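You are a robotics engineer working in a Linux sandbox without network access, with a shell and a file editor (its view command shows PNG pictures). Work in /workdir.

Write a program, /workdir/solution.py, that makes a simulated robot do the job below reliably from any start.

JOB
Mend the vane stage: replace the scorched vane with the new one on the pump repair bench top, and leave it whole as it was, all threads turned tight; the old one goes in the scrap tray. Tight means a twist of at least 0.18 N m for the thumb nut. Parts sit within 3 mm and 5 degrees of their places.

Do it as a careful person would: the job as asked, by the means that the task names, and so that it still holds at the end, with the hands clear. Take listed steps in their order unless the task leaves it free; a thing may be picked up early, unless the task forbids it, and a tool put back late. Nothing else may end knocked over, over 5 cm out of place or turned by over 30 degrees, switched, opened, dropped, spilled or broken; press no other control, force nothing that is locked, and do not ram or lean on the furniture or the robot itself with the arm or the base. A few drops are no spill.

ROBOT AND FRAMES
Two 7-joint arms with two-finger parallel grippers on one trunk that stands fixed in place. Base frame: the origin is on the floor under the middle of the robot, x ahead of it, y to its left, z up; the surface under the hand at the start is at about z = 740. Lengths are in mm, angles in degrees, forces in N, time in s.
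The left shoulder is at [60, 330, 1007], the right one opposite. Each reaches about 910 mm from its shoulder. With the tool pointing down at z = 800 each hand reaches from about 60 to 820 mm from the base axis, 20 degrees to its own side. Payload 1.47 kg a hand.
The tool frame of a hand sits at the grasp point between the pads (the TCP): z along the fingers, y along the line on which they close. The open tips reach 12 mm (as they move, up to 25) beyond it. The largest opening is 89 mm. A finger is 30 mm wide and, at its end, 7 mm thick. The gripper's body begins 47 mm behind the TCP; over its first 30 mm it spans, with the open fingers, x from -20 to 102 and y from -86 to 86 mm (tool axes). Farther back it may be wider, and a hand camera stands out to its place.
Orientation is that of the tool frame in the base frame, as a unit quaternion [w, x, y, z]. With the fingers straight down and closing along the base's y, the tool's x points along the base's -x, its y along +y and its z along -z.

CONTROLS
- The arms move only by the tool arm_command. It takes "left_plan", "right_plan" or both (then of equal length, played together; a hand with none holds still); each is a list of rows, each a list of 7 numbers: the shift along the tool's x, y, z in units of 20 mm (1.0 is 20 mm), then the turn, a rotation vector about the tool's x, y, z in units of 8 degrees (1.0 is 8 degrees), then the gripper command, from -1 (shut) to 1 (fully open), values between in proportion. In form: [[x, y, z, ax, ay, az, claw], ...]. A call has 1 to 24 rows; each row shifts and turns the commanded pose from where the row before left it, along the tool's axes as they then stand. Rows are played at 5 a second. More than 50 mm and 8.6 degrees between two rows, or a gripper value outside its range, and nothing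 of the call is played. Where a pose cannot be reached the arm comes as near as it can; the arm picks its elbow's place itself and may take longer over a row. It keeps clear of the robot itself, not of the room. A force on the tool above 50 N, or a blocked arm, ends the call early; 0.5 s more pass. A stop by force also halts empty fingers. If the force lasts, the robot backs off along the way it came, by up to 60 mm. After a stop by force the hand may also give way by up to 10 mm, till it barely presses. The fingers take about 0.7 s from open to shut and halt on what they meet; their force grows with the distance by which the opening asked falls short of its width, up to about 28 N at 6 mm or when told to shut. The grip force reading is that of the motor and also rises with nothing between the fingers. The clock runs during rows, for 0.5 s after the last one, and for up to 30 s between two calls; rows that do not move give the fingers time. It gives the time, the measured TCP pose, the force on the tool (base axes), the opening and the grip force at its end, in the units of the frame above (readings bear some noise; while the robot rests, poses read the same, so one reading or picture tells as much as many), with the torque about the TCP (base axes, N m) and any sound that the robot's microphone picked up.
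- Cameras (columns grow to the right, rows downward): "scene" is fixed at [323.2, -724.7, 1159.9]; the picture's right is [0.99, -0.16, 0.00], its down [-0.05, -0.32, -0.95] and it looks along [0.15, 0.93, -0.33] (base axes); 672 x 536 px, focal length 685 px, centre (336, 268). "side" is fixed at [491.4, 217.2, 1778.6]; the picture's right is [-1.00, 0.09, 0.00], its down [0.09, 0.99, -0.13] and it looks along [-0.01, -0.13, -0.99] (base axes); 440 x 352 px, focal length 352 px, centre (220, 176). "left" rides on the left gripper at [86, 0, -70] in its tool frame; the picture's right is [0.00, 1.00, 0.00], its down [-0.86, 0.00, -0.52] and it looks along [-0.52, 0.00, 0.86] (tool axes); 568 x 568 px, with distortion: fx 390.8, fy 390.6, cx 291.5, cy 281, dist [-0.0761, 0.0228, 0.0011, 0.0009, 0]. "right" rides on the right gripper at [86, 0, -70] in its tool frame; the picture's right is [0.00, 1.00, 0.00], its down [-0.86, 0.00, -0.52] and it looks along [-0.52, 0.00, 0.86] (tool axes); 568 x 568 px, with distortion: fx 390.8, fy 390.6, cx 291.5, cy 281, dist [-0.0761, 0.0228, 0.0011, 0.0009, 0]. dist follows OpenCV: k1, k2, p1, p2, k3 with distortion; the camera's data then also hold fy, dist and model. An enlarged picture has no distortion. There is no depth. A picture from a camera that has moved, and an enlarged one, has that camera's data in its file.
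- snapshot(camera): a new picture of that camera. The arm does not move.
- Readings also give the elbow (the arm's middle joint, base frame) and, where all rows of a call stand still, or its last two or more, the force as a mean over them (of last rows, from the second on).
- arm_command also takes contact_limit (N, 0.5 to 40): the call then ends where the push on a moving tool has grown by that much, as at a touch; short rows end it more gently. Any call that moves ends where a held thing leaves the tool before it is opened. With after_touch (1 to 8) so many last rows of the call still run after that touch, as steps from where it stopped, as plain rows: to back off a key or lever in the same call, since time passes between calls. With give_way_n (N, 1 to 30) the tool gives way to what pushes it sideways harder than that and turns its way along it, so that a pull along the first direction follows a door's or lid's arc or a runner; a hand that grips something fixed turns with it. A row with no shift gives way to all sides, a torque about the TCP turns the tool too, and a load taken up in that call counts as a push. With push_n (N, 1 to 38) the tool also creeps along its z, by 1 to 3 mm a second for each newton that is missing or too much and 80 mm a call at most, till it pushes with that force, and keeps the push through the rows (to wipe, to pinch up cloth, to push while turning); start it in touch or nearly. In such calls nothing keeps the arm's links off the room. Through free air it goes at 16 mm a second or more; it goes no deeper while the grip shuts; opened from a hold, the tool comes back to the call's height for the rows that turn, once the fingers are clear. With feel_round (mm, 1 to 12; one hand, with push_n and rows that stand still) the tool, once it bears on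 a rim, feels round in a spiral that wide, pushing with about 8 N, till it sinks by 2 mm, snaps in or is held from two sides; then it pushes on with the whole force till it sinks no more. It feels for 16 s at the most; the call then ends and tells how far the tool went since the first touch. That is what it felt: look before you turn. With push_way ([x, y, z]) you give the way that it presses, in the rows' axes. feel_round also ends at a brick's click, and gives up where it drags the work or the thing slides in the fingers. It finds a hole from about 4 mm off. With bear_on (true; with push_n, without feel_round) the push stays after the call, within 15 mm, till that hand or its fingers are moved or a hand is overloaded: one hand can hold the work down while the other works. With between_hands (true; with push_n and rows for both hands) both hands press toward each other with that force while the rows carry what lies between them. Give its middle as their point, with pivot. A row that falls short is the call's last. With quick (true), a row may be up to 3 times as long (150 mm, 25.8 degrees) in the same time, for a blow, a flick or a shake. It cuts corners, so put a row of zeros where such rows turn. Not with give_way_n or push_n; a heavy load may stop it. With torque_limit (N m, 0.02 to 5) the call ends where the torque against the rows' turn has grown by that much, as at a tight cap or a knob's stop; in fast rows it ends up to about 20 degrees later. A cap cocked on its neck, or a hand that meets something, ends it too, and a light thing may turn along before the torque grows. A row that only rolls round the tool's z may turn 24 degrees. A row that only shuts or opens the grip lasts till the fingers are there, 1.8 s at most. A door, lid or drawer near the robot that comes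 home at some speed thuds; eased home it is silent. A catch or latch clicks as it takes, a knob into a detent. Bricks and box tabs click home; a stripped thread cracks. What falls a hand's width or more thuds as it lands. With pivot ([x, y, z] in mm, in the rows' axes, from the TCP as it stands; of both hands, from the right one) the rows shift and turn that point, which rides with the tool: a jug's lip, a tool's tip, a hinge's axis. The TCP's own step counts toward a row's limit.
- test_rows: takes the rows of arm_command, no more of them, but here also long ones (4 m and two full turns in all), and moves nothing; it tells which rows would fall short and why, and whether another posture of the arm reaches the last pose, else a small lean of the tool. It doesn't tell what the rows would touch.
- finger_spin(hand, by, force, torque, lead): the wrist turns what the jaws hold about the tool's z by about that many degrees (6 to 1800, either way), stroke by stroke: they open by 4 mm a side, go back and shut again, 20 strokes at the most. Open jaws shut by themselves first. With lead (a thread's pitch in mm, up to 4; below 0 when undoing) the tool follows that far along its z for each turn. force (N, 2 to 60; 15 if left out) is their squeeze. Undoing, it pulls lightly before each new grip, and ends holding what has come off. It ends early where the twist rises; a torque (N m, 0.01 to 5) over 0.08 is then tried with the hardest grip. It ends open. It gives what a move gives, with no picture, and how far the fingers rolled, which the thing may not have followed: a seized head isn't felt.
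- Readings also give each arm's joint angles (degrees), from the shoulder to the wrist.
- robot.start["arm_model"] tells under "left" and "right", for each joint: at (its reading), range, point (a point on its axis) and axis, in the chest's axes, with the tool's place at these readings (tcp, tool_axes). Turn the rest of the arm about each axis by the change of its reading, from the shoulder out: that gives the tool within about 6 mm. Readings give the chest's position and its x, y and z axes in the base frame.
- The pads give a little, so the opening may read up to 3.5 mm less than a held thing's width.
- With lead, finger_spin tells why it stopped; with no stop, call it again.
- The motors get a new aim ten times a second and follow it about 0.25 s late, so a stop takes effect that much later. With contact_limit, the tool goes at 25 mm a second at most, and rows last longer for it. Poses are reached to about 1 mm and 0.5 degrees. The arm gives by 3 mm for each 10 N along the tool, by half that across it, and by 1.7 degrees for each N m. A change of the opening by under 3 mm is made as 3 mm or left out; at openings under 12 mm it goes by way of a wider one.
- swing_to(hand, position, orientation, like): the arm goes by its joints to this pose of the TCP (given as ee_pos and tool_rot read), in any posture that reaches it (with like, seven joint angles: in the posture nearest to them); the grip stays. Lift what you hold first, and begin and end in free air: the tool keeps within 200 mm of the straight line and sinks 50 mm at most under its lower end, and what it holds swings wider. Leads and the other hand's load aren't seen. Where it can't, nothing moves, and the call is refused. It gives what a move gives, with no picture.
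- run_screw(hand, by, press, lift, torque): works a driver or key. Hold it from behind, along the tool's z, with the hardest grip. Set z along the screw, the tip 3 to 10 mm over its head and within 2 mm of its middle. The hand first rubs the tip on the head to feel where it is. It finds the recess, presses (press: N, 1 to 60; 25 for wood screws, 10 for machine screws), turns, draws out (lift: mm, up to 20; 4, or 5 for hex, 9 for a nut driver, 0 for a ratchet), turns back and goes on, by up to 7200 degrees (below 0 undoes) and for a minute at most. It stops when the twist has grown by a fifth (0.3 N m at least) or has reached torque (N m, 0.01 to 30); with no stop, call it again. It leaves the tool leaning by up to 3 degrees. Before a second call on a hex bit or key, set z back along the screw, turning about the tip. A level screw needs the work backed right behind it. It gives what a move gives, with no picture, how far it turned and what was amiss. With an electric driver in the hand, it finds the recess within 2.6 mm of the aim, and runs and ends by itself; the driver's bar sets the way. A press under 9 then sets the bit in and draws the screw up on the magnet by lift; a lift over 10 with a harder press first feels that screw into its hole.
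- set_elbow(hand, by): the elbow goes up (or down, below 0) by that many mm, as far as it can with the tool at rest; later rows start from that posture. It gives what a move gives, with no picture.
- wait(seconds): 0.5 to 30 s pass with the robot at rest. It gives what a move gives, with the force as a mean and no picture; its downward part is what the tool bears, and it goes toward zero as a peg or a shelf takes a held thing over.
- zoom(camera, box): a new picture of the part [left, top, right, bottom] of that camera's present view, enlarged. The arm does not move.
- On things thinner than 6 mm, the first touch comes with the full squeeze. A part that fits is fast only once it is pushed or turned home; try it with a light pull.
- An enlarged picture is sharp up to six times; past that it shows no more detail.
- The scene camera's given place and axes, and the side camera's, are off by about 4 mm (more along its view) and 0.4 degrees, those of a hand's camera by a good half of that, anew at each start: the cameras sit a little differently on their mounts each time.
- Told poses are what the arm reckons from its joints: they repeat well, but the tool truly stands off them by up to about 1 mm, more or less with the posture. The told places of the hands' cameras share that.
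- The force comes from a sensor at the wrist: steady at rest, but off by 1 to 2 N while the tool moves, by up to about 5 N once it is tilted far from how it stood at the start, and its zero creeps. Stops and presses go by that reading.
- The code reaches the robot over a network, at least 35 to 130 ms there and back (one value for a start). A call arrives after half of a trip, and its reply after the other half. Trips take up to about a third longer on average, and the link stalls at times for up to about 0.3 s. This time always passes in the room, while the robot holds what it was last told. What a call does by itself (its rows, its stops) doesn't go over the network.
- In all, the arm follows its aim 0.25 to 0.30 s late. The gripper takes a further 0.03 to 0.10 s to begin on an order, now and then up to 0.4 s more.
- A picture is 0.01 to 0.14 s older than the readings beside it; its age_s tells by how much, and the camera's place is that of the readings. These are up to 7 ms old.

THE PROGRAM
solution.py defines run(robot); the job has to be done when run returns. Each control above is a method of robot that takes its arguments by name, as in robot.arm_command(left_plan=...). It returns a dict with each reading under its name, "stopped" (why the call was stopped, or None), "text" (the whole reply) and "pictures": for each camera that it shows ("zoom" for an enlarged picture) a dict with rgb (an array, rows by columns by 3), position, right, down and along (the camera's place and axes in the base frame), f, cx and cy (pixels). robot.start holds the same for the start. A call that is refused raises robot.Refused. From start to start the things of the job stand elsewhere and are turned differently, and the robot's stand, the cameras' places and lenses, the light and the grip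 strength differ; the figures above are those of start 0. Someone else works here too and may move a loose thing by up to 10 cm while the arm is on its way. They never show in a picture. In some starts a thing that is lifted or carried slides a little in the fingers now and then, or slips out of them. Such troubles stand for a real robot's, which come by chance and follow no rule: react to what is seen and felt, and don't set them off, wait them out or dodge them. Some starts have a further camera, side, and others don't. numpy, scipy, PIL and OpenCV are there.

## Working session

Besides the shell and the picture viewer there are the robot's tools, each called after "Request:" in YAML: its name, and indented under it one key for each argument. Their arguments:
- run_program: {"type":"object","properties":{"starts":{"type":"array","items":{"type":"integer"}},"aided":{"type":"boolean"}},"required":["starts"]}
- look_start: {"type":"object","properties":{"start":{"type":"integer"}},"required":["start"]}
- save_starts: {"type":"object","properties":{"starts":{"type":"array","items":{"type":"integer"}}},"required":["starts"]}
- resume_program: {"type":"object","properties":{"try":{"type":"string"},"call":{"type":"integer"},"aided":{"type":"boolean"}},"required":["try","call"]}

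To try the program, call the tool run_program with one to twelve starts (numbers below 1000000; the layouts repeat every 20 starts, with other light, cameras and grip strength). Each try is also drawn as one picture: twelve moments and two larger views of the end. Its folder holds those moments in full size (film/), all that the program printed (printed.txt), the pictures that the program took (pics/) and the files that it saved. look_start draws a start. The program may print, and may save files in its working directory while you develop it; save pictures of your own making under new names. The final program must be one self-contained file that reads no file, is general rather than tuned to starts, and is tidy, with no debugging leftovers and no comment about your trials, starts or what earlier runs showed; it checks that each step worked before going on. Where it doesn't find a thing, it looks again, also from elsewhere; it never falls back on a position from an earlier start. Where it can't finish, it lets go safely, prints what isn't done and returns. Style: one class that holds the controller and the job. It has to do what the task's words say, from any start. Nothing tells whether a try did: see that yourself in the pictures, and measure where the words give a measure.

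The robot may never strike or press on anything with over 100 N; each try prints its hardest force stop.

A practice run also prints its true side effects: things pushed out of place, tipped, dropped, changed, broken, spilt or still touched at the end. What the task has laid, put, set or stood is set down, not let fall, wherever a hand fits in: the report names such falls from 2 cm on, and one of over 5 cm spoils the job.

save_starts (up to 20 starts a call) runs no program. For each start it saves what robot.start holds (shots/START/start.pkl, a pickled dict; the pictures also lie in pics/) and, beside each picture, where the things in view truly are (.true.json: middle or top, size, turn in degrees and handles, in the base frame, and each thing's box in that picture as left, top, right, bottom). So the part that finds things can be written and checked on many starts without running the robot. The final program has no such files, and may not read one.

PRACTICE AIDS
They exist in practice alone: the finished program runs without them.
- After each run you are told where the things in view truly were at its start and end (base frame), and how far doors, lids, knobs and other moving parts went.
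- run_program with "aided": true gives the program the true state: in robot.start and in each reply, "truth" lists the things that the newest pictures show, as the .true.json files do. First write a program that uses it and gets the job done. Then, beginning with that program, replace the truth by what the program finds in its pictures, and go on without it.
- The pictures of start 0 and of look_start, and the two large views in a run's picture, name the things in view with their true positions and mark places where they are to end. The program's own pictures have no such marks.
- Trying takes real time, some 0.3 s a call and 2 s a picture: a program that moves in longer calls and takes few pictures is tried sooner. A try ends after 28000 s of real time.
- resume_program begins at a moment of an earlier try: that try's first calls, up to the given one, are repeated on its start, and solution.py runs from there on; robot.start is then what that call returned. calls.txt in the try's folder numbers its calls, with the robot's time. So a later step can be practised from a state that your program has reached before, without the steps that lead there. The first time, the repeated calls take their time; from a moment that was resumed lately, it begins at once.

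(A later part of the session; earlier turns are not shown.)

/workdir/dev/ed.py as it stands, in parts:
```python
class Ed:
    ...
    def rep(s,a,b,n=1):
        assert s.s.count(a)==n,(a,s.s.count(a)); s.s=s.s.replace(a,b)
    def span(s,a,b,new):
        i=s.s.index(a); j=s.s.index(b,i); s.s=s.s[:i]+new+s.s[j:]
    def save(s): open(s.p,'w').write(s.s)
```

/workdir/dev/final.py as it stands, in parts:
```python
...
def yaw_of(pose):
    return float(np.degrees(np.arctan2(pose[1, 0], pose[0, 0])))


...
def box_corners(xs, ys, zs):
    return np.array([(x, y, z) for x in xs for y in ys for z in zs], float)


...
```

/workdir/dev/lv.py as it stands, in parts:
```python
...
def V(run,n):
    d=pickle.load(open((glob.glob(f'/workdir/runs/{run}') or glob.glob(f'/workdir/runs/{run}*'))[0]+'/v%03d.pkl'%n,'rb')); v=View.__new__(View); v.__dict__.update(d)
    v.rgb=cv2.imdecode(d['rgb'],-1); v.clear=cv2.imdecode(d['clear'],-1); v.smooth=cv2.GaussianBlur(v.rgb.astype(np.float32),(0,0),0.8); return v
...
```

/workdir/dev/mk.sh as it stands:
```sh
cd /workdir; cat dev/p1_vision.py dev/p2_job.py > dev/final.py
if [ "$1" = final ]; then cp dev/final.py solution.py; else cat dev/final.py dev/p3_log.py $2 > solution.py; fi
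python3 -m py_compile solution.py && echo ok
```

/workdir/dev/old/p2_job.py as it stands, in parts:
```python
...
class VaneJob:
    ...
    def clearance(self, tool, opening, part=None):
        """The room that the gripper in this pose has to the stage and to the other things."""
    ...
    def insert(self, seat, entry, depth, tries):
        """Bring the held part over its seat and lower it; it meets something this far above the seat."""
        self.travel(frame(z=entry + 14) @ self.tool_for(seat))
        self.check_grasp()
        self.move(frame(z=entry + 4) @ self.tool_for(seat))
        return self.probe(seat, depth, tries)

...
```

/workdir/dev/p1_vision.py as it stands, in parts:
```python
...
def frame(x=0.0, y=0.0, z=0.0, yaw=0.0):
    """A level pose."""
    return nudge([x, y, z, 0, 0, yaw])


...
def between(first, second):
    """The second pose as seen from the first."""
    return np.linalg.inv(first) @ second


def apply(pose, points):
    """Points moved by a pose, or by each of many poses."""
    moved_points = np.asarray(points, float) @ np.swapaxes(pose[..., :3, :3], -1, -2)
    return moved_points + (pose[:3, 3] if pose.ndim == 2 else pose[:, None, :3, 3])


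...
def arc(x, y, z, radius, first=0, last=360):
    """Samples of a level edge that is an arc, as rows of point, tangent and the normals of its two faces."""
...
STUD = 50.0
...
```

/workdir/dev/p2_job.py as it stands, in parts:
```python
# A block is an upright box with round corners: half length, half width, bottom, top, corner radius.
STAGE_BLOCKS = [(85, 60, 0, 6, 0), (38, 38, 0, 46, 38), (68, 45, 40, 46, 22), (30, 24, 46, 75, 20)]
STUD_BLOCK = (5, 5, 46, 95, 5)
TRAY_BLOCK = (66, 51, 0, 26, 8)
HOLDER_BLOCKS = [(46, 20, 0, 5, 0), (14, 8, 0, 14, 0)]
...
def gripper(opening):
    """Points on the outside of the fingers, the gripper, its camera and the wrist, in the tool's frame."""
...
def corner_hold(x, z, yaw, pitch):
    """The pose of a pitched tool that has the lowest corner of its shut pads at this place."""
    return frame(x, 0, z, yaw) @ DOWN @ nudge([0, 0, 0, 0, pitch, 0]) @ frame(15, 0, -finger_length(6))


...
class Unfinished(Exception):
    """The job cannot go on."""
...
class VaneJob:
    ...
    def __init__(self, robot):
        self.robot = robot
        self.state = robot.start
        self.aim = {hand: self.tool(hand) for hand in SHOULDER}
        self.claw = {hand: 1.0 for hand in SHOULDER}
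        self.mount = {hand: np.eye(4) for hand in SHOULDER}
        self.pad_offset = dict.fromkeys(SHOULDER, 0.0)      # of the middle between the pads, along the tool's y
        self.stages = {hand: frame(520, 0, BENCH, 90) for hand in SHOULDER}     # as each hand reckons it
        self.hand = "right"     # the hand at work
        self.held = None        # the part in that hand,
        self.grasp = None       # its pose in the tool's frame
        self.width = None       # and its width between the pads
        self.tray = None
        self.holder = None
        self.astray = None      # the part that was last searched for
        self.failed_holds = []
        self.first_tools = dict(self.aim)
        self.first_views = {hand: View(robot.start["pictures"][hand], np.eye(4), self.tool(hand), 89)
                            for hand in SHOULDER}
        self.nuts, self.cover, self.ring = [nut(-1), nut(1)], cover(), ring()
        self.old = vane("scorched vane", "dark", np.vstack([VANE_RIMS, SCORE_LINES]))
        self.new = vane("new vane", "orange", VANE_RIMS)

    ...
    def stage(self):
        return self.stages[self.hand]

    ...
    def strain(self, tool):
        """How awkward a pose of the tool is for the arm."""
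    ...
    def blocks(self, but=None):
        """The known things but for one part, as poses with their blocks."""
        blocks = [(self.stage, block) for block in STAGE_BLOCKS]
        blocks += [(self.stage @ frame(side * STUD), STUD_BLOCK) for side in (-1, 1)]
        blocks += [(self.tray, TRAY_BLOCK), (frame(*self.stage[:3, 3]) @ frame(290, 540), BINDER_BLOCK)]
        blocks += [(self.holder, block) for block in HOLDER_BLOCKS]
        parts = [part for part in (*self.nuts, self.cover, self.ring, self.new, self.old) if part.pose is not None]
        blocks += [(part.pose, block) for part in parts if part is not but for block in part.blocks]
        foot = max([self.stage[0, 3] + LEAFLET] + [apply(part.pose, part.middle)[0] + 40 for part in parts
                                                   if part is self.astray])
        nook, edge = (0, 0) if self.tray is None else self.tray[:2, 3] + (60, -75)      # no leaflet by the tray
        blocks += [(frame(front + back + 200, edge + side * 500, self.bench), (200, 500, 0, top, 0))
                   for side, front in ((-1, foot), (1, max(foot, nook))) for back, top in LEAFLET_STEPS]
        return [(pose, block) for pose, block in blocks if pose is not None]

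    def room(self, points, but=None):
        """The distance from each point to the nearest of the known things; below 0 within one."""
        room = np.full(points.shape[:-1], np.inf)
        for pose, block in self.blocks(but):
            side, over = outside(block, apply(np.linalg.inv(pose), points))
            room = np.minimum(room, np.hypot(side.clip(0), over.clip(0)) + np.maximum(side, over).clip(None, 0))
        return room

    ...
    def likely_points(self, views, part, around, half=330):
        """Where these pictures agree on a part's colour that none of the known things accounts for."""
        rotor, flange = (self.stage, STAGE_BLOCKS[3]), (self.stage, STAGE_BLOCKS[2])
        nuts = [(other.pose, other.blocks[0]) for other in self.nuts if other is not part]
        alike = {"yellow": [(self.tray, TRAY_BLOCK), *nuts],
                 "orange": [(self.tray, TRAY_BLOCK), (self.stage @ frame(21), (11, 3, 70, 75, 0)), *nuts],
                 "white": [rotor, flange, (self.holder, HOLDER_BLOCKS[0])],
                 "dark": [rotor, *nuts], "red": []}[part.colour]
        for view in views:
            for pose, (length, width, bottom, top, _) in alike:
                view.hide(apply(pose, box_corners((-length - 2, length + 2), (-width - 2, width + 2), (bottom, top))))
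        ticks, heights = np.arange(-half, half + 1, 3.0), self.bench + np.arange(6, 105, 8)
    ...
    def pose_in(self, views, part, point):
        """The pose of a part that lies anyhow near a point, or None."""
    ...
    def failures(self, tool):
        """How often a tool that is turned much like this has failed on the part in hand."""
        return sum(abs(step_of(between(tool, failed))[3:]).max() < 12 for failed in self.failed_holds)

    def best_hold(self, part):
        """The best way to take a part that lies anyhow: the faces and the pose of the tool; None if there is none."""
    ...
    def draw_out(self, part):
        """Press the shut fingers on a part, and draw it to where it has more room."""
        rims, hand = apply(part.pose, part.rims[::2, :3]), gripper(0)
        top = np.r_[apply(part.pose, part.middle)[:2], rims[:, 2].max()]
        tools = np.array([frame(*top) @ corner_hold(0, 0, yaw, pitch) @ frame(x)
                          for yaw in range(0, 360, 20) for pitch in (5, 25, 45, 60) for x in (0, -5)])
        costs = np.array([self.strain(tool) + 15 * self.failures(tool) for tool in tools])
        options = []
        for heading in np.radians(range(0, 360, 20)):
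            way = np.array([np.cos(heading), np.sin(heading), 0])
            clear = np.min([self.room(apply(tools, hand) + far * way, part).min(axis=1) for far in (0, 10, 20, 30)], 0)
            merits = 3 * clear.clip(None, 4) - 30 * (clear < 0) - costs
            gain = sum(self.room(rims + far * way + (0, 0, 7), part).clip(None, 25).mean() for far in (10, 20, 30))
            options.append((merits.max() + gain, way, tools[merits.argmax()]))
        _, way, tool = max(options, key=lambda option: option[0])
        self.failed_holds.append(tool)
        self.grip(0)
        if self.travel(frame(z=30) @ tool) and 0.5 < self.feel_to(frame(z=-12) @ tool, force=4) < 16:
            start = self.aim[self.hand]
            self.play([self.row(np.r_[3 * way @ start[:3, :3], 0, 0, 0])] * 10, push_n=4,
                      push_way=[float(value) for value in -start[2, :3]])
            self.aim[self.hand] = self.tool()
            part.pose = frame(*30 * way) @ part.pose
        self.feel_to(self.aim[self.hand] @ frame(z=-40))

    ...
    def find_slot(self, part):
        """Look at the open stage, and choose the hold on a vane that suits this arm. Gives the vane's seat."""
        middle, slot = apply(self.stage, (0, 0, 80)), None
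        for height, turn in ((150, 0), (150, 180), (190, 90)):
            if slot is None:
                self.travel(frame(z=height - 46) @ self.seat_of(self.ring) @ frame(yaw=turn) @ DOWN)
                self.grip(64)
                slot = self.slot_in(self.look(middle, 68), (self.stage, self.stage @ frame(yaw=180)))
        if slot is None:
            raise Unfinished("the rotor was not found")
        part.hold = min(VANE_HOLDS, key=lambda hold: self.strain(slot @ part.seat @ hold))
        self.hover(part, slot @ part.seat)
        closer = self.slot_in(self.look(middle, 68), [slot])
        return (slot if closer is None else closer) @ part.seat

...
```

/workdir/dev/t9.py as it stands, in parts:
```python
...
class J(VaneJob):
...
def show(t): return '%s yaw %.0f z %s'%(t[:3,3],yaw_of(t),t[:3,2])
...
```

```bash
cd /workdir; cat /tmp/y.py; echo ------; cat dev/p3_log.py; echo ------; cat dev/e8.py; echo -----; cat dev/t9.py; cat dev/ed.py; cat dev/sm.sh
```

```text
def _run(robot):
    job=_resume(robot,'048_start77/s0272'); job.hand='left'; job.aim={h:job.tool(h) for h in SHOULDER}
    job.take_out_vane(); job.put_in_vane()
------


# ---- development logging (not part of the final program)
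import functools, pickle, traceback, time as _time
np.set_printoptions(precision=2, suppress=True, linewidth=200)
_Q = [0, 0, 0]; _J = [None]; _D = [0]; _N = [0]; _T = [None]; _C = [0]
def _s(v):
    if callable(v): return ''
    if isinstance(v, Part): return v.name
    if isinstance(v, Grip): return 'grip%d' % v.width
    if isinstance(v, View): return 'v%d' % getattr(v, 'n', -1)
    if isinstance(v, np.ndarray) and v.shape == (4, 4):
        t = np.degrees(v[:2, 2])
        return '<%.1f %.1f %.1f y%.1f%s>' % (*v[:3, 3], yaw_of(v), ' t%.1f,%.1f' % tuple(t) if abs(t).max() > .25 else '')
    if isinstance(v, np.ndarray): return str(v) if v.size < 13 else '[%d]' % len(v)
    if isinstance(v, (list, tuple)): return '(' + ','.join(_s(x) for x in v) + ')' if len(v) < 7 else '[%d]' % len(v)
    if isinstance(v, (float, np.floating)): return '%.2f' % v
    return str(v)
def _p(*a): print('%6.1f' % _J[0].state['time_s'], ' ' * _D[0] + ' '.join(str(x) for x in a))
def _wrap(name, enter):
    f = getattr(VaneJob, name)
    @functools.wraps(f)
    def g(self, *a, **k):
        _J[0] = self
        if enter and _D[0] == 0 and name in 'undo screw_on take_off put_on take_out_vane put_in_vane'.split():
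            _dump(self, name)
        if enter: _p('>', name, self.hand, *map(_s, a))
        _D[0] += 1
        q = name in ('vane_at', 'nut_rise', 'seen_at', 'part_in', 'pose_in', 'slot_in')
        if q: _Q[:] = 0, -1, 0
        try: r = f(self, *a, **k)
        except BaseException as e:
            _D[0] -= 1; _p('!', name, type(e).__name__, e); raise
        _D[0] -= 1
        if not enter or r is not None: _p(name, *(map(_s, a) if not enter else ()), '=', _s(r), 'q%.2f s%.2f' % tuple(_Q[:2]) if q else '', *(['at', _s(self.tool()), 'F', self.reading('ft_force'), 'w', self.reading('grip_width')] if name in ('feel_to', 'close_on') else ()))
        return r
    setattr(VaneJob, name, g)
for _n in 'undo screw_on tighten take_off put_on take_out_vane put_in_vane scrap park onto_studs into_slot release recover seek pick_up turn_over draw_out flip take_back'.split():
    if hasattr(VaneJob, _n): _wrap(_n, True)
for _n in 'slot_in measure tray_in part_in pose_in likely_points close_on lift feel_to scrapped seen_at vane_at nut_rise find_slot best_hold run_down'.split():
    if hasattr(VaneJob, _n): _wrap(_n, False)
_travel = VaneJob.travel
def _travel2(self, t):
    r = _travel(self, t)
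    if not r: _p('TRAVEL SHORT', _s(t), 'at', _s(self.tool()), 'J', self.reading('joint angles'))
    return r
VaneJob.travel = _travel2
_uw = VaneJob.unwind
def _uw2(self, *a):
    j = self.reading('joint angles'); r = _uw(self, *a)
    if r: _p('UNWIND', j, '->', self.reading('joint angles'), _s(self.tool()))
    return r
VaneJob.unwind = _uw2
_cg = VaneJob.check_grasp
def _cg2(self):
    global VERB
    VERB = 1; _cg(self); VERB = 0
VaneJob.check_grasp = _cg2
_look = VaneJob.look
def _look2(self, *a, **k):
    v = _look(self, *a, **k); _N[0] += 1; v.n = _N[0]
    d = dict(v.__dict__); d.pop('smooth'); d['rgb'] = cv2.imencode('.png', v.rgb)[1]; d['clear'] = cv2.imencode('.png', v.clear)[1]
    d.update(tool=self.tool(), truth=_T[0], t=self.state['time_s'], hand=self.hand, stage=self.stage, tray=self.tray, holder=self.holder, poses=[p.pose for p in (*self.nuts,self.cover,self.ring,self.old,self.new)], held=self.held and self.held.name, grasp=self.grasp)
    pickle.dump(d, open('v%03d.pkl' % v.n, 'wb'))
    if _T[0] and self.held:
        for t in _T[0]:
            if 'centre' in t and np.linalg.norm(np.array(t['centre']) - self.tool()[:3, 3]) < 45: _p('TRUE', t['name'], np.array(t['centre']) - self.tool()[:3, 3], t['yaw'], t['tilt'], t['foot_top_z'])
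    return v
VaneJob.look = _look2
_fit = fit; VERB = 0
def fit(views, edges, pose, spread, *a, **k):
    r = _fit(views, edges, pose, spread, *a, **k)
    if r[2] > _Q[0]: _Q[0] = r[2]; _Q[2] = 1
    if _J[0] and ((a and r[2] > 0.4) or VERB): _p('fit', _s(views), _s(r[0]), 'd', step_of(between(pose, r[0])), 'q%.2f' % r[2], *(['mount', step_of(r[1])] if a else ()))
    return r
_share = View.share
def _share2(self, colour, points):
    r = _share(self, colour, points)
    if _Q[2]: _Q[1] = r; _Q[2] = 0
    return r
View.share = _share2
class _Robot:
    def __init__(s, r): s._r = r; s.start = r.start; s.Refused = r.Refused
    def __getattr__(s, n):
        f = getattr(s._r, n)
        def g(**k):
            r = f(**k); _C[0] += 1
            if n in ('snapshot', 'zoom'): _T[0] = r.get('truth')
            elif _J[0]:
                h = _J[0].hand
                ex = [l for l in r['text'].split('\n') if l.strip() and not l.startswith(('left', 'right', 'chest', 'time', 'stop'))]
                F = np.linalg.norm(r[h + '_ft_force'])
                if (r['stopped'] and 'contact_limit' not in k) or ex or F > 9 or 'left the tool' in (r['stopped'] or ''): _p('#', (r['stopped'] or '')[:50], ex or '', 'F', r[h + '_ft_force'], 'w', r[h + '_grip_width'], r[h + '_ee_pos'], 'J', r[h + '_joint angles'])
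            return r
        return g
_tw = VaneJob.twist
def _tw2(self):
    v = _tw(self); print('%.2f' % v, end=' '); return v
VaneJob.twist = _tw2
_run = run
def run(robot):
    import builtins, sys
    log = open('log.txt', 'w'); out = sys.stdout; sys.stdout = log; t0 = _time.time()
    try: _run(_Robot(robot))
    except Exception: traceback.print_exc(file=log)
    finally: sys.stdout = out; log.close()
    L = open('log.txt').read().split('\n')
    print('\n'.join(l[:100] for l in L if (' ! ' in l and ' Lost' not in l) or 'Error' in l)[-500:]); print('end t', _J[0] and _J[0].state['time_s'], 'real %.0f' % (_time.time() - t0), 'short', sum('TRAVEL SHORT' in l for l in L), 'unwind', sum('UNWIND' in l for l in L), 'lost', sum(' Lost' in l for l in L), 'seek', sum('> seek' in l for l in L))
def _parts(j): return (*j.nuts, j.cover, j.ring, j.old, j.new)
def _dump(j, name):
    d = {k: v for k, v in j.__dict__.items() if k in 'aim claw mount pad_offset stages hand tray holder first_tools'.split()}
    d['_views'] = {h: v.__dict__ for h, v in j.first_views.items()}; d['_poses'] = [p.pose for p in _parts(j)]
    pickle.dump(d, open('s%04d_%s.pkl' % (_C[0], name), 'wb'))
def _resume(robot, path):
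    import glob
    path = glob.glob('/workdir/runs/' + path + '*')[0]; d = pickle.load(open(path, 'rb'))
    start = robot.start; robot.start = dict(start, pictures={h: dict(rgb=v['rgb'], f=1, cx=0, cy=0, right=(1,0,0), down=(0,1,0), along=(0,0,1), position=(0,0,0)) for h, v in d['_views'].items()})
    job = VaneJob(robot); _J[0] = job; _C[0] = int(path.split('/')[-1][1:5])
    for h, v in d.pop('_views').items(): job.first_views[h].__dict__.update(v)
    for p, q in zip(_parts(job), d.pop('_poses')): p.pose = q
    job.__dict__.update(d)
    return job
------

import random
_RATE = {'thumb nut': 0.15, 'end cover': 0.35, 'stator ring': 0.45, 'scorched vane': 0.45, 'new vane': 0.45}
_go = VaneJob.go_over; _R = [None]; _LEFT = [3]
def _go2(job, target):
    if _R[0] is None: _R[0] = random.Random(int(sum(job.robot.start['right_ee_pos']) * 10) + _SEED)
    rng = _R[0]; start = job.aim[job.hand]; far = np.linalg.norm(target[:3, 3] - start[:3, 3])
    if not (job.held and far > 60 and _LEFT[0] and rng.random() < _RATE[job.held.name]): return _go(job, target)
    _LEFT[0] -= 1
    d = rng.uniform(10, min(far, 200)) if rng.random() < 0.6 else rng.uniform(0.75, 1) * min(far, 260); play = job.play; part = job.held
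    def cut(rows, **k):
        if not rows: return True
        p = start.copy(); n = len(rows) - 1
        for i, r in enumerate(rows):
            p = p @ nudge(np.r_[r[:3] * 20, r[3:6] * 8])
            if np.linalg.norm(p[:3, 3] - start[:3, 3]) > d: n = max(i - 1, 0); break
        rows = [r.copy() for r in rows[:n + 2]]
        for r in rows[n:]: r[6] = min(2 * (job.width + 14) / 89 - 1, 1)
        job.held = None; job.claw[job.hand] = rows[-1][6]
        play(rows); job.aim[job.hand] = job.tool()
        part.pose, part.lost = job.tool() @ job.grasp, True
        _p('! DROPPED', part.name, 'd%.0f' % d, 'at rel', part.pose[:3, 3] - job.stage[:3, 3])
        raise Lost
    job.play = cut
    try: return _go(job, target)
    finally: del job.play
VaneJob.go_over = _go2
-----
import sys,time; sys.path.insert(0,'/workdir/dev')
from lv import *
class J(VaneJob):
    def __init__(s,v):
        s.hand='right'; s.stages={'right':v.stage}; s.tray=v.tray; s.holder=v.holder; s.astray=None; s.failed_holds=[]; s.aim={'right':v.tool}
        s.nuts,s.cover,s.ring=[nut(-1),nut(1)],cover(),ring(); s.old=vane('scorched vane','dark',np.vstack([VANE_RIMS,SCORE_LINES])); s.new=vane('new vane','orange',VANE_RIMS)
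        s.parts=(*s.nuts,s.cover,s.ring,s.old,s.new)
        for p,q in zip(s.parts,v.poses): p.pose=q
def show(t): return '%s yaw %.0f z %s'%(t[:3,3],yaw_of(t),t[:3,2])
if __name__=='__main__':
    vs=[V('043_start58',n) for n in range(50,54)]; j=J(vs[0]); j.astray=j.new
    j.new.pose=j.pose_in(vs,j.new,np.array([460.4,-148.14,754.4])); print(len(gripper(16)))
    for i in range(3):
        t=time.time(); h=j.best_hold(j.new); print(time.time()-t, h and (h[0].width,show(h[1]),j.righting(j.new,between(h[1],j.new.pose))[1])); j.failed_holds.append(h[1])
    j.held=p=j.nuts[0]; j.grasp=np.linalg.inv(p.hold); j.width=25.4
    t=time.time(); tools=j.set_down_poses({'right'}); print(time.time()-t); t=time.time()
    for tl in apart(tools,30,25): print(tl[:2,3]-j.stage[:2,3], '%.1f %d'%j.flip_plan(p,tl@j.grasp), '%.1f'%j.roll_plan(p,tl@j.grasp)[0])
    print(time.time()-t)
class Ed:
    def __init__(s,p='/workdir/dev/p2_job.py'): s.p=p; s.s=open(p).read()
    def rep(s,a,b,n=1):
        assert s.s.count(a)==n,(a,s.s.count(a)); s.s=s.s.replace(a,b)
    def span(s,a,b,new):
        i=s.s.index(a); j=s.s.index(b,i); s.s=s.s[:i]+new+s.s[j:]
    def save(s): open(s.p,'w').write(s.s)
# summary of logs: sh dev/sm.sh RUNGLOB [width]
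for f in /workdir/runs/$1/log.txt; do echo "== $f"; grep -E "DROPPED|! .* Lost|pose_in|> (recover|draw_out|turn_over|flip|take_back)|pick_up =|turn_over =|best_hold|part_in.*None|SHORT|Stopped|mended|Error|measure = False" $f | cut -c1-${2:-150}; done
```

```bash
cd /workdir; cat dev/p1_vision.py
```

```text
"""Replace the scorched vane of the vane stage.

Lengths are in mm and angles in degrees. Poses are 4 x 4 matrices in the base frame. A part's own
frame lies in the middle of its underside, with x along the line of its holes or its long side.
"""
from contextlib import suppress
from dataclasses import dataclass

import cv2
import numpy as np
from scipy.optimize import least_squares
from scipy.spatial.transform import Rotation

DOWN = np.diag([1.0, -1.0, -1.0, 1.0])
GLARE = 228     # the brightness from which a picture's colours are washed out


def frame(x=0.0, y=0.0, z=0.0, yaw=0.0):
    """A level pose."""
    return nudge([x, y, z, 0, 0, yaw])


def nudge(step):
    """The pose for a shift and a rotation vector."""
    pose = np.eye(4)
    pose[:3, :3] = Rotation.from_rotvec(step[3:6], degrees=True).as_matrix()
    pose[:3, 3] = step[:3]
    return pose


def step_of(pose):
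    """The shift and the rotation vector of a pose."""
    return np.r_[pose[:3, 3], Rotation.from_matrix(pose[:3, :3]).as_rotvec(degrees=True)]


def between(first, second):
    """The second pose as seen from the first."""
    return np.linalg.inv(first) @ second


def apply(pose, points):
    """Points moved by a pose, or by each of many poses."""
    moved_points = np.asarray(points, float) @ np.swapaxes(pose[..., :3, :3], -1, -2)
    return moved_points + (pose[:3, 3] if pose.ndim == 2 else pose[:, None, :3, 3])


def yaw_of(pose):
    return float(np.degrees(np.arctan2(pose[1, 0], pose[0, 0])))


def wrap(angle, period=360):
    return (angle + period / 2) % period - period / 2


def at_height(pose, z):
    return frame(z=z - pose[2, 3]) @ pose


def gap(first, second):
    """The distance between two poses as seen from above."""
    return float(np.linalg.norm(first[:2, 3] - second[:2, 3]))


def arc(x, y, z, radius, first=0, last=360):
    """Samples of a level edge that is an arc, as rows of point, tangent and the normals of its two faces."""
    count = max(16, int(np.radians(abs(last - first)) * radius / 2))
    angle = np.radians(first + (last - first) * (np.arange(count) + 0.5) / count)
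    cos, sin, zero, way = np.cos(angle), np.sin(angle), np.zeros(count), np.sign(last - first)
    return np.column_stack([x + radius * cos, y + radius * sin, z + zero, -way * sin, way * cos, zero,
                            zero, zero, 1 + zero, way * cos, way * sin, zero])


def line(start, end, face=(0, 0, 1), drawn=False):
    """Samples of a straight edge, in the same form. It runs anticlockwise round its face, or is drawn on it."""
    way = np.subtract(end, start, dtype=float)
    length = np.linalg.norm(way)
    count = max(5, int(length))
    points = start + np.outer((np.arange(count) + 0.5) / count, way)
    other = face if drawn else np.cross(way / length, face)
    return np.hstack([points, np.tile(np.r_[way / length, face, other], (count, 1))])


def moved(pose, edges):
    return np.hstack([apply(pose, edges[:, :3]), *(edges[:, i:i + 3] @ pose[:3, :3].T for i in (3, 6, 9))])


def both_faces(edges, height):
    """The edges of a top face together with those of the underside."""
    return np.vstack([edges, moved(frame(z=height) @ DOWN, edges)])


def both_ends(*edges):
    """Edges together with their copies half a turn on."""
    edges = np.vstack(edges)
    return np.vstack([edges, moved(frame(yaw=180), edges)])


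def box_corners(xs, ys, zs):
    return np.array([(x, y, z) for x in xs for y in ys for z in zs], float)


def finger_length(opening):
    """How far the finger tips reach beyond the TCP."""
    return float(np.interp(opening, [0, 14, 26, 40, 60, 78, 89], [24.4, 25.3, 25, 24.1, 20.9, 16, 12.2]))


def colours(rgb):
    """Masks of the colours that the things of the job have."""
    hue, saturation, value = np.moveaxis(cv2.cvtColor(rgb, cv2.COLOR_RGB2HSV_FULL).astype(float), -1, 0)
    hue = wrap(hue * 360 / 256)
    vivid = (saturation > np.where(value > 190, 50, 90)) & (value > 25)
    washed = (value >= GLARE) | (value > 200) & (saturation < 100)
    return {"red": vivid & (hue > -25) & (hue < 13),
            "orange": vivid & (value > 45) & (hue >= 13) & (hue < np.where(washed, 55, 37)),
            "yellow": vivid & (value > 45) & (hue >= 33) & (hue < 68),
            "white": (saturation < 70) & (value > 120),
            "dark": (value < 125) & ((saturation < 110) | (value < 40)),
            "drab": (value < 215) & ((saturation < 110) | (value < 40))}


def score_marks(rgb):
    """How strongly each cell of a map shows the thin bright lines that a scorched vane has, from 0 to 1."""
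    ground = cv2.morphologyEx(rgb, cv2.MORPH_OPEN, np.ones((3, 3), np.uint8))
    lines = (rgb.astype(np.float32) - ground).min(axis=2) / (ground.max(axis=2) + 25.0)
    dark = cv2.erode(colours(ground)["dark"].astype(np.uint8), np.ones((3, 3), np.uint8))
    return cv2.GaussianBlur(((lines - 0.08) * 16).clip(0, 3) * dark, (0, 0), 2).clip(0, 1)


def sharp_marks(rgb):
    """How strongly each cell of a map shows the sharp edges of a small drab thing on a drab ground, from 0 to 1."""
    grey = cv2.cvtColor(rgb, cv2.COLOR_RGB2GRAY)
    ground = cv2.medianBlur(grey, 41).astype(np.float32)
    slope = np.hypot(*np.gradient(cv2.GaussianBlur(grey - ground, (0, 0), 0.7))) / (ground + 25)
    drab = cv2.erode(colours(rgb)["drab"].astype(np.uint8), np.ones((9, 9), np.uint8))
    return cv2.GaussianBlur(((slope - 0.025) * 40).clip(0, 2) * drab, (0, 0), 2.5).clip(0, 1)


class View:
    """A picture with its camera's place, and with the pixels that the fingers hide."""

    def __init__(self, picture, mount, tool, opening):
        self.rgb = np.ascontiguousarray(picture["rgb"], np.uint8)
        self.smooth = cv2.GaussianBlur(self.rgb.astype(np.float32), (0, 0), 0.8)
        self.focal = np.array([picture["f"], picture.get("fy", picture["f"])], float)
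        self.centre = np.array([picture["cx"], picture["cy"]], float)
        self.dist = picture.get("dist", (0, 0, 0, 0, 0))
        self.pose = np.eye(4)
        self.pose[:3] = np.column_stack([picture[key] for key in ("right", "down", "along", "position")])
        self.pose = self.pose @ mount
        self.clear = np.zeros(self.rgb.shape[:2], np.uint8)
        self.clear[3:-3, 3:-3] = 255
        half, tip = opening / 2, finger_length(opening)
        for side in (-1, 1):
            for depth, inner, outer, zs in ((16, 0, 11, (tip - 45, tip + 1)), (16, 4, 20, (-47, tip - 32)),
                                            (14, 10, 45, (-55, tip - 52))):
                corners = box_corners((-depth, depth), (side * (half + inner), side * (half + outer)), zs)
                self.hide(apply(tool, corners))

    def hide(self, corners):
        """Take no notice of what lies within these corners, or behind them."""
        if (apply(np.linalg.inv(self.pose), corners)[:, 2] > 1).all():
            cv2.fillConvexPoly(self.clear, cv2.convexHull(self.project(corners).astype(np.int32)), 0)

    def project(self, points, shift=np.eye(4)):
        """The pixels that show these points, for a camera that is shifted on its mount."""
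        local = apply(np.linalg.inv(self.pose @ shift), points)
        x, y = np.moveaxis(np.clip(local[..., :2] / np.maximum(local[..., 2:], 1.0), -4, 4), -1, 0)
        k1, k2, p1, p2, k3 = self.dist
        r2 = np.minimum(x * x + y * y, 1.5)
        scale = 1 + r2 * (k1 + r2 * (k2 + r2 * k3))
        bent = np.stack([x * scale + 2 * p1 * x * y + p2 * (r2 + 2 * x * x),
                         y * scale + 2 * p2 * x * y + p1 * (r2 + 2 * y * y)], -1)
        return self.centre + self.focal * bent

    @staticmethod
    def read(image, pixels):
        pixels = np.asarray(pixels, np.float32)
        return cv2.remap(image, pixels[..., 0], pixels[..., 1], cv2.INTER_LINEAR)

    def plan(self, middle, half, cell):
        """The plane of a pose as a map (rows along its x), and the mask of what is seen of it."""
        ticks = np.arange(-round(half / cell), round(half / cell) + 1) * cell
        x, y = np.meshgrid(ticks, ticks, indexing="ij")
        pixels = self.project(apply(middle, np.stack([x, y, 0 * x], -1)))
        return self.read(self.rgb, pixels), self.read(self.clear, pixels) == 255

    def share(self, colour, points):
        """The share of the points in view that shows a colour. A glare counts for most of any colour but dark."""
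        pixels = self.project(points)[None]
        rgb, seen = self.read(self.rgb, pixels), self.read(self.clear, pixels) == 255
        shown = np.maximum(colours(rgb)[colour], 0.7 * (rgb.max(axis=-1) >= GLARE) * (colour != "dark"))
        return float((shown * seen).sum() / max(seen.sum(), 1))

    def faces(self, edges):
        """Which edge samples have one of their two faces turned to the camera."""
        normals = np.stack([edges[:, 6:9], edges[:, 9:]])
        return ((self.pose[:3, 3] - edges[:, :3]) * normals).sum(axis=2).max(axis=0) > 0

    def snap(self, edges, reach, shift):
        """For each edge sample in view: its point, the picture's edge near it, and the normal per mm."""
        points = edges[:, :3]
        pixels = self.project(points, shift)
        along = self.project(points + edges[:, 3:6], shift) - pixels
        along /= np.linalg.norm(along, axis=1, keepdims=True) + 1e-9
        normal = along[:, ::-1] * (1, -1)
        scale = self.focal[0] / np.linalg.norm(points - self.pose[:3, 3], axis=1)
        count = int(np.ceil(2 * reach * scale.max())) + 3
        ticks = np.arange(-count, count + 1) / 2
        strip = pixels[:, None] + ticks[:, None] * normal[:, None]
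        profile = sum(self.read(self.smooth, strip + side * along[:, None]) for side in (-1.5, 0, 1.5)) / 3
        slope = np.linalg.norm(np.gradient(profile, axis=1), axis=2) * 2
        slope[self.read(self.clear, strip) < 255] = 0
        peak = (slope[:, 1:-1] >= slope[:, :-2]) & (slope[:, 1:-1] > slope[:, 2:]) & (slope[:, :-2] * slope[:, 2:] > 0)
        worth = np.sqrt(slope[:, 1:-1]) * peak * np.exp(-(ticks[1:-1] / (reach * scale[:, None] + 1)) ** 2)
        best, rows = worth.argmax(axis=1) + 1, np.arange(len(points))
        low, top, high = (slope[rows, best + side] for side in (-1, 0, 1))
        offset = ticks[best] + np.clip((high - low) / (2 * top - low - high + 1e-6), -1, 1) / 4
        seen = (self.read(self.clear, pixels[None])[0] == 255) & self.faces(edges)
        found = seen & (worth.max(axis=1) > 0) & (top > 4)
        return seen, found, (pixels + offset[:, None] * normal)[found], (normal / scale[:, None])[found]


def fit(views, edges, pose, spread, mount_spread=(0,) * 6, reaches=(3, 2, 1.2, 0.7)):
    """Fit a model's edges to pictures.

    The spreads tell how far the pose and the camera's mount may be off in each of their six ways.
    Gives the pose, the mount's correction, and the share of the edges in view that were met.
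    """
    sigma = np.r_[spread, mount_spread].astype(float)
    free = sigma > 0

    def unpack(values):
        step = np.zeros(12)
        step[free] = values * sigma[free]
        return pose @ nudge(step[:6]), nudge(step[6:])

    def misses(values):
        placed, shift = unpack(values)
        return np.concatenate([((view.project(apply(placed, edges[found, :3]), shift) - pixels) * normal).sum(axis=1)
                               for view, (_, found, pixels, normal) in zip(views, matches)])

    def residuals(values):
        miss = misses(values) * 4 / reach
        return np.r_[np.sign(miss) * np.sqrt(np.log1p(miss ** 2)), values]

    values = np.zeros(free.sum())
    for reach in reaches:
        placed, shift = unpack(values)
        matches = [view.snap(moved(placed, edges), reach, shift) for view in views]
        values = least_squares(residuals, values, max_nfev=12).x
    in_view = max(sum(match[0].sum() for match in matches), 0.4 * len(edges) * len(views))
    return (*unpack(values), float((abs(misses(values)) < 0.4).sum() / in_view))


def edge_field(image, faint):
    """The direction of the edge at each pixel, as the cosine and sine of twice its normal's angle from a column.

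    An edge with a faint slope counts half.
    """
    gx, gy = np.gradient(cv2.GaussianBlur(image.astype(np.float32), (0, 0), 0.7), axis=(0, 1))
    field = np.dstack([(gx * gx - gy * gy).sum(-1), 2 * (gx * gy).sum(-1)])
    return field / ((gx * gx + gy * gy).sum(-1, keepdims=True) + faint ** 2)


def search(view, edges, middle, half, yaws, cell=1.0, count=6):
    """The likeliest level poses of a model around a pose, by the directions of the picture's edges."""
    height = np.median(edges[:, 2])
    edges = edges[abs(edges[:, 2] - height) < 2]
    size = int(np.hypot(edges[:, 0], edges[:, 1]).max() / cell) + 2
    image, seen = view.plan(middle @ frame(z=height), half + size * cell, cell)
    field = edge_field(image, 12)
    field[cv2.erode(seen.astype(np.uint8), np.ones((5, 5), np.uint8)) == 0] = 0
    scores = []
    for yaw in yaws:
        turned = moved(frame(yaw=yaw), edges)
        cells = np.round(turned[:, :2] / cell).astype(int) + size
        tx, ty = turned[:, 3], turned[:, 4]
        kernel = np.zeros((2 * size + 1, 2 * size + 1, 2), np.float32)
        np.add.at(kernel, (cells[:, 0], cells[:, 1]), np.column_stack([ty * ty - tx * tx, -2 * tx * ty]))
        scores.append(cv2.matchTemplate(field, cv2.GaussianBlur(kernel, (0, 0), 0.6), cv2.TM_CCORR))
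    best, turn = np.max(scores, axis=0), np.argmax(scores, axis=0)
    poses = []
    for _ in range(count):
        i, j = np.unravel_index(best.argmax(), best.shape)
        x, y = (np.array([i, j]) - (len(best) - 1) / 2) * cell
        poses.append(middle @ frame(x, y, 0, yaws[turn[i, j]]))
        cv2.circle(best, (int(j), int(i)), int(8 / cell), -1e6, -1)
    return poses


class Outline:
    """Rates many poses of a model at once, by the edges and the colour in an enlarged picture."""

    def __init__(self, view, colour, point, cell):
        self.view = view
        self.scale = np.linalg.norm(point - view.pose[:3, 3]) / view.focal[0] / cell
        image = cv2.resize(view.rgb, None, fx=self.scale, fy=self.scale, interpolation=cv2.INTER_AREA)
        clear = cv2.resize(view.clear, image.shape[1::-1], interpolation=cv2.INTER_AREA) == 255
        off_colour = cv2.distanceTransform((clear & ~colours(image)[colour]).astype(np.uint8), cv2.DIST_L2, 3)
        field = edge_field(image, 6) * (clear * (3 - off_colour).clip(0.2, 1))[..., None]
        self.layers = np.dstack([field, (off_colour - 1).clip(0, 10) / 10 + 0.3 * ~clear]).astype(np.float32)

    def rate(self, edges, poses, blur):
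        """The higher, the better the model in each of the poses meets the picture's edges and stays in its colour."""
        local = (np.linalg.inv(self.view.pose) @ poses).astype(np.float32)
        edges = edges.astype(np.float32)
        turn = np.swapaxes(local[:, :3, :3], 1, 2)
        points, tangents = apply(local, edges[:, :3]), edges[:, 3:6] @ turn
        flat = points[..., :2] / points[..., 2:]
        x, y = np.moveaxis(tangents[..., :2] - flat * tangents[..., 2:], -1, 0)
        eye = -(local[:, None, :3, 3] @ local[:, :3, :3])[:, 0]
        shown = np.max([eye @ normal.T - (edges[:, :3] * normal).sum(axis=1)
                        for normal in (edges[:, 6:9], edges[:, 9:])], axis=0) > 0
        pixels = ((self.view.centre + 0.5 + self.view.focal * flat) * self.scale - 0.5).astype(np.float32)
        layers = cv2.remap(cv2.GaussianBlur(self.layers, (0, 0), blur), pixels, None, cv2.INTER_LINEAR,
                           borderValue=(0, 0, 0.4))
        along = (layers[..., 0] * (x * x - y * y) - layers[..., 1] * 2 * x * y) / (x * x + y * y + 1e-6)
        return (along * shown).sum(axis=1) / shown.sum(axis=1) * np.hypot(1, blur / 1.5) - layers[..., 2].mean(axis=1)


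def search_anyhow(views, edges, colour, point, floors, rng, count=6):
    """The likeliest poses of a model that lies anyhow near a point: random ones that are bettered step by step.

    The floors are the heights on which it is likely to rest, and it lies no lower than the lowest of them.
    """
    middle = (edges[:, :3].max(axis=0) + edges[:, :3].min(axis=0)) / 2
    edges = moved(frame(*-middle), edges[::len(edges) // 80 + 1])
    size = np.linalg.norm(edges[:, :3], axis=1).max()
    cell = 0.3 + size / 70
    outlines = [Outline(view, colour, point, cell) for view in views]

    def shaken(poses, shift, turn):
        poses = poses.copy()
        poses[:, :3, :3] = Rotation.from_rotvec(rng.normal(0, turn, (len(poses), 3))).as_matrix() @ poses[:, :3, :3]
        poses[:, :3, 3] += rng.normal(0, shift, (len(poses), 3))
        return poses

    def lowest(poses):
        return poses[:, 2, 3] + (poses[:, 2, :3] @ edges[:, :3].T).min(axis=1)

    def resting(poses, floor):
        poses[:, 2, 3] += floor - lowest(poses)
        return poses

    def rate(poses, blur):
        sunk = (min(floors) - 2 - lowest(poses)).clip(0)
        return sum(outline.rate(edges, poses, blur) for outline in outlines) - 0.3 * sunk

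    level = [frame(*point, yaw) @ nudge(np.r_[0, 0, 0, tip]) for yaw in range(0, 360, 6)
             for tip in ((0, 0, 0), (180, 0, 0), (90, 0, 0), (0, 90, 0))]
    poses, spread = np.tile(level, (32, 1, 1)), size / 5 + 3
    poses = np.vstack([shaken(poses, spread, 0), shaken(poses, spread, 0.5),
                       *(resting(shaken(poses, spread, 0), floor) for floor in floors)])
    for keep, blur in ((400, 4), (200, 3), (100, 2), (40, 1.2), (20, 0.7)):
        merits = rate(poses, blur)
        order = np.argsort(-merits)[:keep]
        poses, merits = poses[order], merits[order]
        for _ in range(5):
            step = blur * cell * rng.uniform(0.3, 1)
            options = shaken(np.repeat(poses, 4, axis=0), step, 1.5 * step / size).reshape(-1, 4, 4, 4)
            rated = rate(options.reshape(-1, 4, 4), blur).reshape(-1, 4)
            better = rated.max(axis=1) > merits
            poses[better] = options[better, rated.argmax(axis=1)[better]]
            merits = np.maximum(merits, rated.max(axis=1))
    return [pose @ frame(*-middle) for pose in poses[np.argsort(-merits)[:count]]]


STUD = 50.0
OUTLINE = both_ends(arc(0, 0, 0, 38.85, 16, 164), arc(STUD, 0, 0, 11, -115, 115))
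HOLES = both_ends(arc(STUD, 0, 0, 4.6))
NUT_EDGES = np.vstack([arc(0, 0, 14, 13), arc(0, 0, 14, 4.1)])
COVER_EDGES = np.vstack([moved(frame(z=6.9), np.vstack([OUTLINE, HOLES])), arc(0, 0, 24, 11.5)])
RING_EDGES = np.vstack([moved(frame(z=30), np.vstack([OUTLINE, HOLES])), arc(0, 0, 30, 32)])
VANE_EDGES = both_ends(line((8, 3, 28.8), (-8, 3, 28.8)), line((9, -2.4, 28.8), (9, 2.4, 28.8)))
NUT_RIMS = both_faces(arc(0, 0, 14, 13), 14)
COVER_RIMS = np.vstack([both_faces(moved(frame(z=6.9), OUTLINE), 7), arc(0, 0, 24, 11.5)])
RING_RIMS = both_faces(np.vstack([moved(frame(z=30), OUTLINE), arc(0, 0, 30, 32, 360, 0)]), 30)
VANE_RIMS = both_faces(np.vstack([VANE_EDGES, both_ends(line((8.9, 2.9, 1), (8.9, 2.9, 28), (1, 0, 0)))]), 29)
SCORE_LINES = both_ends(*(line((x, y, z), (9, 3, z), face, drawn=True) for z in (3.6, 7.6, 14.6, 17.6, 23.6)
                          for x, y, face in ((-9, 3, (0, 1, 0)), (9, -3, (1, 0, 0)))))
CLOSED_EDGES = np.vstack([both_ends(arc(0, 0, 83, 38.4, 28, 152), moved(frame(STUD, 0, 83), NUT_EDGES)),
                          arc(0, 0, 100, 11.5)])
OPEN_EDGES = np.vstack([arc(6.3, 0, 75, 23.5, 12, 168), arc(6.3, 0, 75, 23.5, 192, 348),
                        line((-15, 3.7, 75), (28, 3.7, 75)), line((-15, -3.7, 75), (28, -3.7, 75)),
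                        both_ends(arc(STUD, 0, 95, 2))])
```

```bash
cd /workdir; cp dev/p2_job.py dev/p2_job_b49.py; python3 - <<'E'
import sys; sys.path.insert(0,'dev')
from ed import Ed
e=Ed()
e.rep('''STAGE_BLOCKS = [(85, 60, 0, 6, 0), (38, 38, 0, 46, 38), (68, 45, 40, 46, 22), (30, 24, 46, 75, 20)]
STUD_BLOCK = (5, 5, 46, 95, 5)
''','''STAGE_BLOCKS = [(85, 60, 0, 6, 0), (38, 38, 0, 46, 38), (68, 45, 40, 46, 22)]
ROTOR_BLOCK = (24, 24, 46, 75, 22)
STUD_BLOCK = (4, 4, 46, 95, 4)
''')
e.rep('''        self.tray = None
        self.holder = None
''','''        self.tray = None
        self.holder = None
        self.rotor_sides = (-1, 1)      # to which the rotor may stand off the stage's middle
''')
e.rep('''        blocks += [(self.stage @ frame(side * STUD), STUD_BLOCK) for side in (-1, 1)]
''','''        blocks += [(self.stage @ frame(side * ROTOR), ROTOR_BLOCK) for side in self.rotor_sides]
        blocks += [(self.stage @ frame(side * STUD), STUD_BLOCK) for side in (-1, 1)]
''')
e.rep('''        rotor, flange = (self.stage, STAGE_BLOCKS[3]), (self.stage, STAGE_BLOCKS[2])
''','''        rotor, flange = (self.stage, (30, 24, 46, 75, 0)), (self.stage, STAGE_BLOCKS[2])
''')
e.rep('''            raise Unfinished("the rotor was not found")
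''','''            raise Unfinished("the rotor was not found")
        self.rotor_sides = (np.sign(between(self.stage, slot)[0, 0]),)
''')
e.span('''        rims, hand = apply(part.pose, part.rims[::2, :3]), gripper(0)
''','''        _, way, tool = max(options''','''        def clearance(tools, way):
            return np.min([self.room(apply(tools, gripper(0)) + far * way, part).min(axis=1)
                           for far in (0, 10, 20, 30)], axis=0)

        rims = apply(part.pose, part.rims[::2, :3])
        top = frame(*apply(part.pose, part.middle)[:2], rims[:, 2].max())
        tools = np.array([top @ corner_hold(0, 0, yaw, pitch) @ frame(x, y) for yaw in range(0, 360, 15)
                          for pitch, x in ((0, -15), (5, 0), (25, 0), (45, 0), (60, 0)) for y in (0, -5, 5)])
        clear = clearance(tools, np.array([0, 0, 1]))
        costs = np.array([self.strain(tool) + 15 * self.failures(tool) for tool in tools])
        costs += 10 * (2 - clear).clip(0) + np.tile((0, 2, 2), len(tools) // 3)
        best = np.argsort(costs)[:120]
        tools, costs, options = tools[best], costs[best], []
        for heading in np.radians(range(0, 360, 20)):
            way = np.array([np.cos(heading), np.sin(heading), 0])
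            clear = clearance(tools, way)
            merits = 3 * clear.clip(None, 4) - 30 * (clear < 0) - costs
            gain = sum(self.room(rims + far * way + (0, 0, 7), part).clip(None, 25).mean() for far in (10, 20, 30))
            options.append((merits.max() + gain, way, tools[merits.argmax()]))
''')
e.save()
v=Ed('/workdir/dev/p1_vision.py')
v.rep('''STUD = 50.0
''','''STUD = 50.0     # from the stage's middle to a stud,
ROTOR = 6.3     # and to the rotor's axis
''')
v.rep('arc(6.3, 0, 75, 23.5, 12, 168), arc(6.3, 0, 75, 23.5, 192, 348)','arc(ROTOR, 0, 75, 23.5, 12, 168), arc(ROTOR, 0, 75, 23.5, 192, 348)')
v.save()
E
sed -i "s/s.astray=None;/s.astray=None; s.rotor_sides=(-1,1);/" dev/t9.py
sh dev/mk.sh dev /tmp/y.py; grep -n "pose_in\|draw_out" runs/049_start77/log.txt | head -5; cat dev/lv.py
```

```text
ok
11: 556.6   pose_in (v8,v9,v10,v11) scorched vane [449.84  65.37 794.1 ] = <448.9 58.7 794.4 y142.7 t-6.6,56.9> q0.81 s-1.00
14: 556.6   > draw_out left scorched vane
26: 650.8   pose_in (v17,v18,v19,v20) scorched vane [449.98  65.24 794.1 ] = <445.4 87.5 794.4 y-109.9 t6.8,-56.9> q0.81 s-1.00
29: 650.8   > draw_out left scorched vane
40: 737.5   pose_in (v26,v27,v28,v29) scorched vane [449.85  65.38 794.1 ] = <448.7 58.7 794.3 y165.9 t-6.3,57.0> q0.80 s-1.00
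import sys,pickle,glob; sys.path.insert(0,'/workdir/dev')
from final import *
from mos import mos
from tv import over
np.set_printoptions(precision=2,suppress=True,linewidth=170)
def V(run,n):
    d=pickle.load(open((glob.glob(f'/workdir/runs/{run}') or glob.glob(f'/workdir/runs/{run}*'))[0]+'/v%03d.pkl'%n,'rb')); v=View.__new__(View); v.__dict__.update(d)
    v.rgb=cv2.imdecode(d['rgb'],-1); v.clear=cv2.imdecode(d['clear'],-1); v.smooth=cv2.GaussianBlur(v.rgb.astype(np.float32),(0,0),0.8); return v
if __name__=='__main__':
    run=sys.argv[1]; ns=[int(a) for a in sys.argv[2:]]
    mos([V(run,n).rgb for n in ns],'/workdir/v.png',min(4,len(ns)),470,['%s v%d'%(run,n) for n in ns])
```

```bash
cd /workdir; sed -i 's/STUD_BLOCK = (4, 4, 46, 95, 4)/STUD_BLOCK = (5, 5, 46, 95, 5)/' dev/p2_job.py; sh dev/mk.sh dev /tmp/y.py; cat > dev/t11.py <<'E'
from t9 import *
vs=[V('049_start77',n) for n in range(8,12)]; j=J(vs[0]); j.hand='left'; j.stages['left']=vs[0].stage; j.aim['left']=vs[0].tool; j.astray=j.old
print(j.stage[:3,3], yaw_of(j.stage))
j.rotor_sides=(1,) if yaw_of(j.stage)>0 else (-1,)
j.old.pose=j.pose_in(vs,j.old,np.array([449.84,65.37,794.1])); print(between(j.stage,j.old.pose).round(2)); print(apply(between(j.stage,j.old.pose),j.old.middle))
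for s in (-1,1):
    j.rotor_sides=(s,); j.failed_holds=[]
    t=time.time(); h=j.best_hold(j.old); print(s,time.time()-t, h and (h[0].width,show(between(j.stage,h[1]))))
    class Stop(Exception): pass
    def grip(o): raise Stop
    j.grip=grip
    for i in range(3):
        t=time.time()
        try: j.draw_out(j.old)
        except Stop: tl=j.failed_holds[-1]; print(time.time()-t, show(between(j.stage,tl)), j.room(apply(tl,gripper(0)),j.old).min())
E
cd dev; python3 t11.py
```

```text
ok
[446.    99.65 740.1 ] 90.0186312046346
[[  0.02  -0.11   0.99 -41.12]
 [  0.01   0.99   0.11  -2.8 ]
 [ -1.     0.01   0.02  54.4 ]
 [  0.     0.     0.     1.  ]]
[-26.7   -1.23  54.65]
-1 6.208540916442871 None
5.96818995475769 [-39.49  -1.23  89.9 ] yaw 180 z [-0.09  0.   -1.  ] -4.153248436715188
6.071294546127319 [-40.67  -1.23  89.29] yaw -0 z [ 0.87 -0.   -0.5 ] -4.409170182532193
5.973679304122925 [-41.3    1.42  89.29] yaw -30 z [ 0.75 -0.43 -0.5 ] -4.409170182532193
1 6.211264133453369 (6, '[-38.62  -2.69  76.43] yaw -174 z [-0.    0.01 -1.  ]')
5.897865056991577 [-35.74 -10.27  89.9 ] yaw -135 z [-0.06 -0.06 -1.  ] 2.2070956107640676
5.846193790435791 [-35.28 -11.95  89.9 ] yaw -150 z [-0.08 -0.04 -1.  ] 2.74420889517752
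5.901798248291016 [-31.7   -1.23  88.69] yaw -90 z [ 0.  0. -1.] 3.3871529927506216
```

```bash
cd /workdir; python3 - <<'E'
import sys; sys.path.insert(0,'dev')
from ed import Ed
e=Ed()
e.rep('''            caught = part in (self.old, self.new) and self.room(apply(tool, gripper(0)), part).min() < -1
''','''            pads = box_corners(range(-15, 16, 3), (-grip.width / 2, grip.width / 2), range(0, 25, 6))
            caught = part in (self.old, self.new) and self.room(apply(tool, pads), part).min() < -1
''')
e.save()
E
sh dev/mk.sh dev /tmp/y.py; cd dev; python3 t11.py | tail -4
```

```text
ok
1 6.527130126953125 None
6.454913854598999 [-35.74 -10.27  89.9 ] yaw -135 z [-0.06 -0.06 -1.  ] 2.2070956107640676
6.508691072463989 [-35.28 -11.95  89.9 ] yaw -150 z [-0.08 -0.04 -1.  ] 2.74420889517752
6.611557722091675 [-31.7   -1.23  88.69] yaw -90 z [ 0.  0. -1.] 3.3871529927506216
```

Request:
resume_program:
  try: "048_start77"
  call: 301
  aided: true

```text
start 77: the program ran to its end; ended at 1189 s after 422 calls; force stops 0; side effects: none; picture: runs/050_start77/film.png
truly, at the start (base frame, mm): vane middle [506.0, -150.0, 758.0], turned -90.0 degrees; stator ring middle [446.0, 100.0, 801.0], turned -90.0 degrees; end cover middle [446.0, 100.0, 828.0], turned -90.0 degrees; thumb nut middle [446.0, 150.0, 830.0], turned -90.0 degrees; thumb nut middle [446.0, 50.0, 830.0], turned -90.0 degrees; scrap top [609.0, 316.0, 744.0], turned -88.0 degrees; vane stage leaflet middle [718.0, -6.0, 873.0], turned -95.0 degrees; scrap tray middle [609.0, 316.0, 752.0], turned -88.0 degrees
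truly, at the end (base frame, mm): vane middle [446.0, 78.0, 800.0], turned -90.0 degrees; vane middle [446.0, 121.0, 800.0], turned -90.0 degrees; stator ring middle [442.0, -25.0, 755.0], turned -144.0 degrees; end cover middle [326.0, 103.0, 752.0], turned -90.0 degrees; thumb nut middle [401.0, 251.0, 747.0], turned 132.0 degrees; thumb nut middle [356.0, -65.0, 747.0], turned -23.0 degrees; scorched vane middle [609.0, 316.0, 747.0], turned 150.0 degrees; scrap top [609.0, 316.0, 744.0], turned -88.0 degrees; vane stage leaflet middle [718.0, -6.0, 873.0], turned -95.0 degrees; scrap tray middle [609.0, 316.0, 752.0], turned -88.0 degrees; ring binder middle [736.0, 640.0, 899.0], turned -90.0 degrees

end t 1189.0 real 352 short 0 unwind 0 lost 1 seek 8
```

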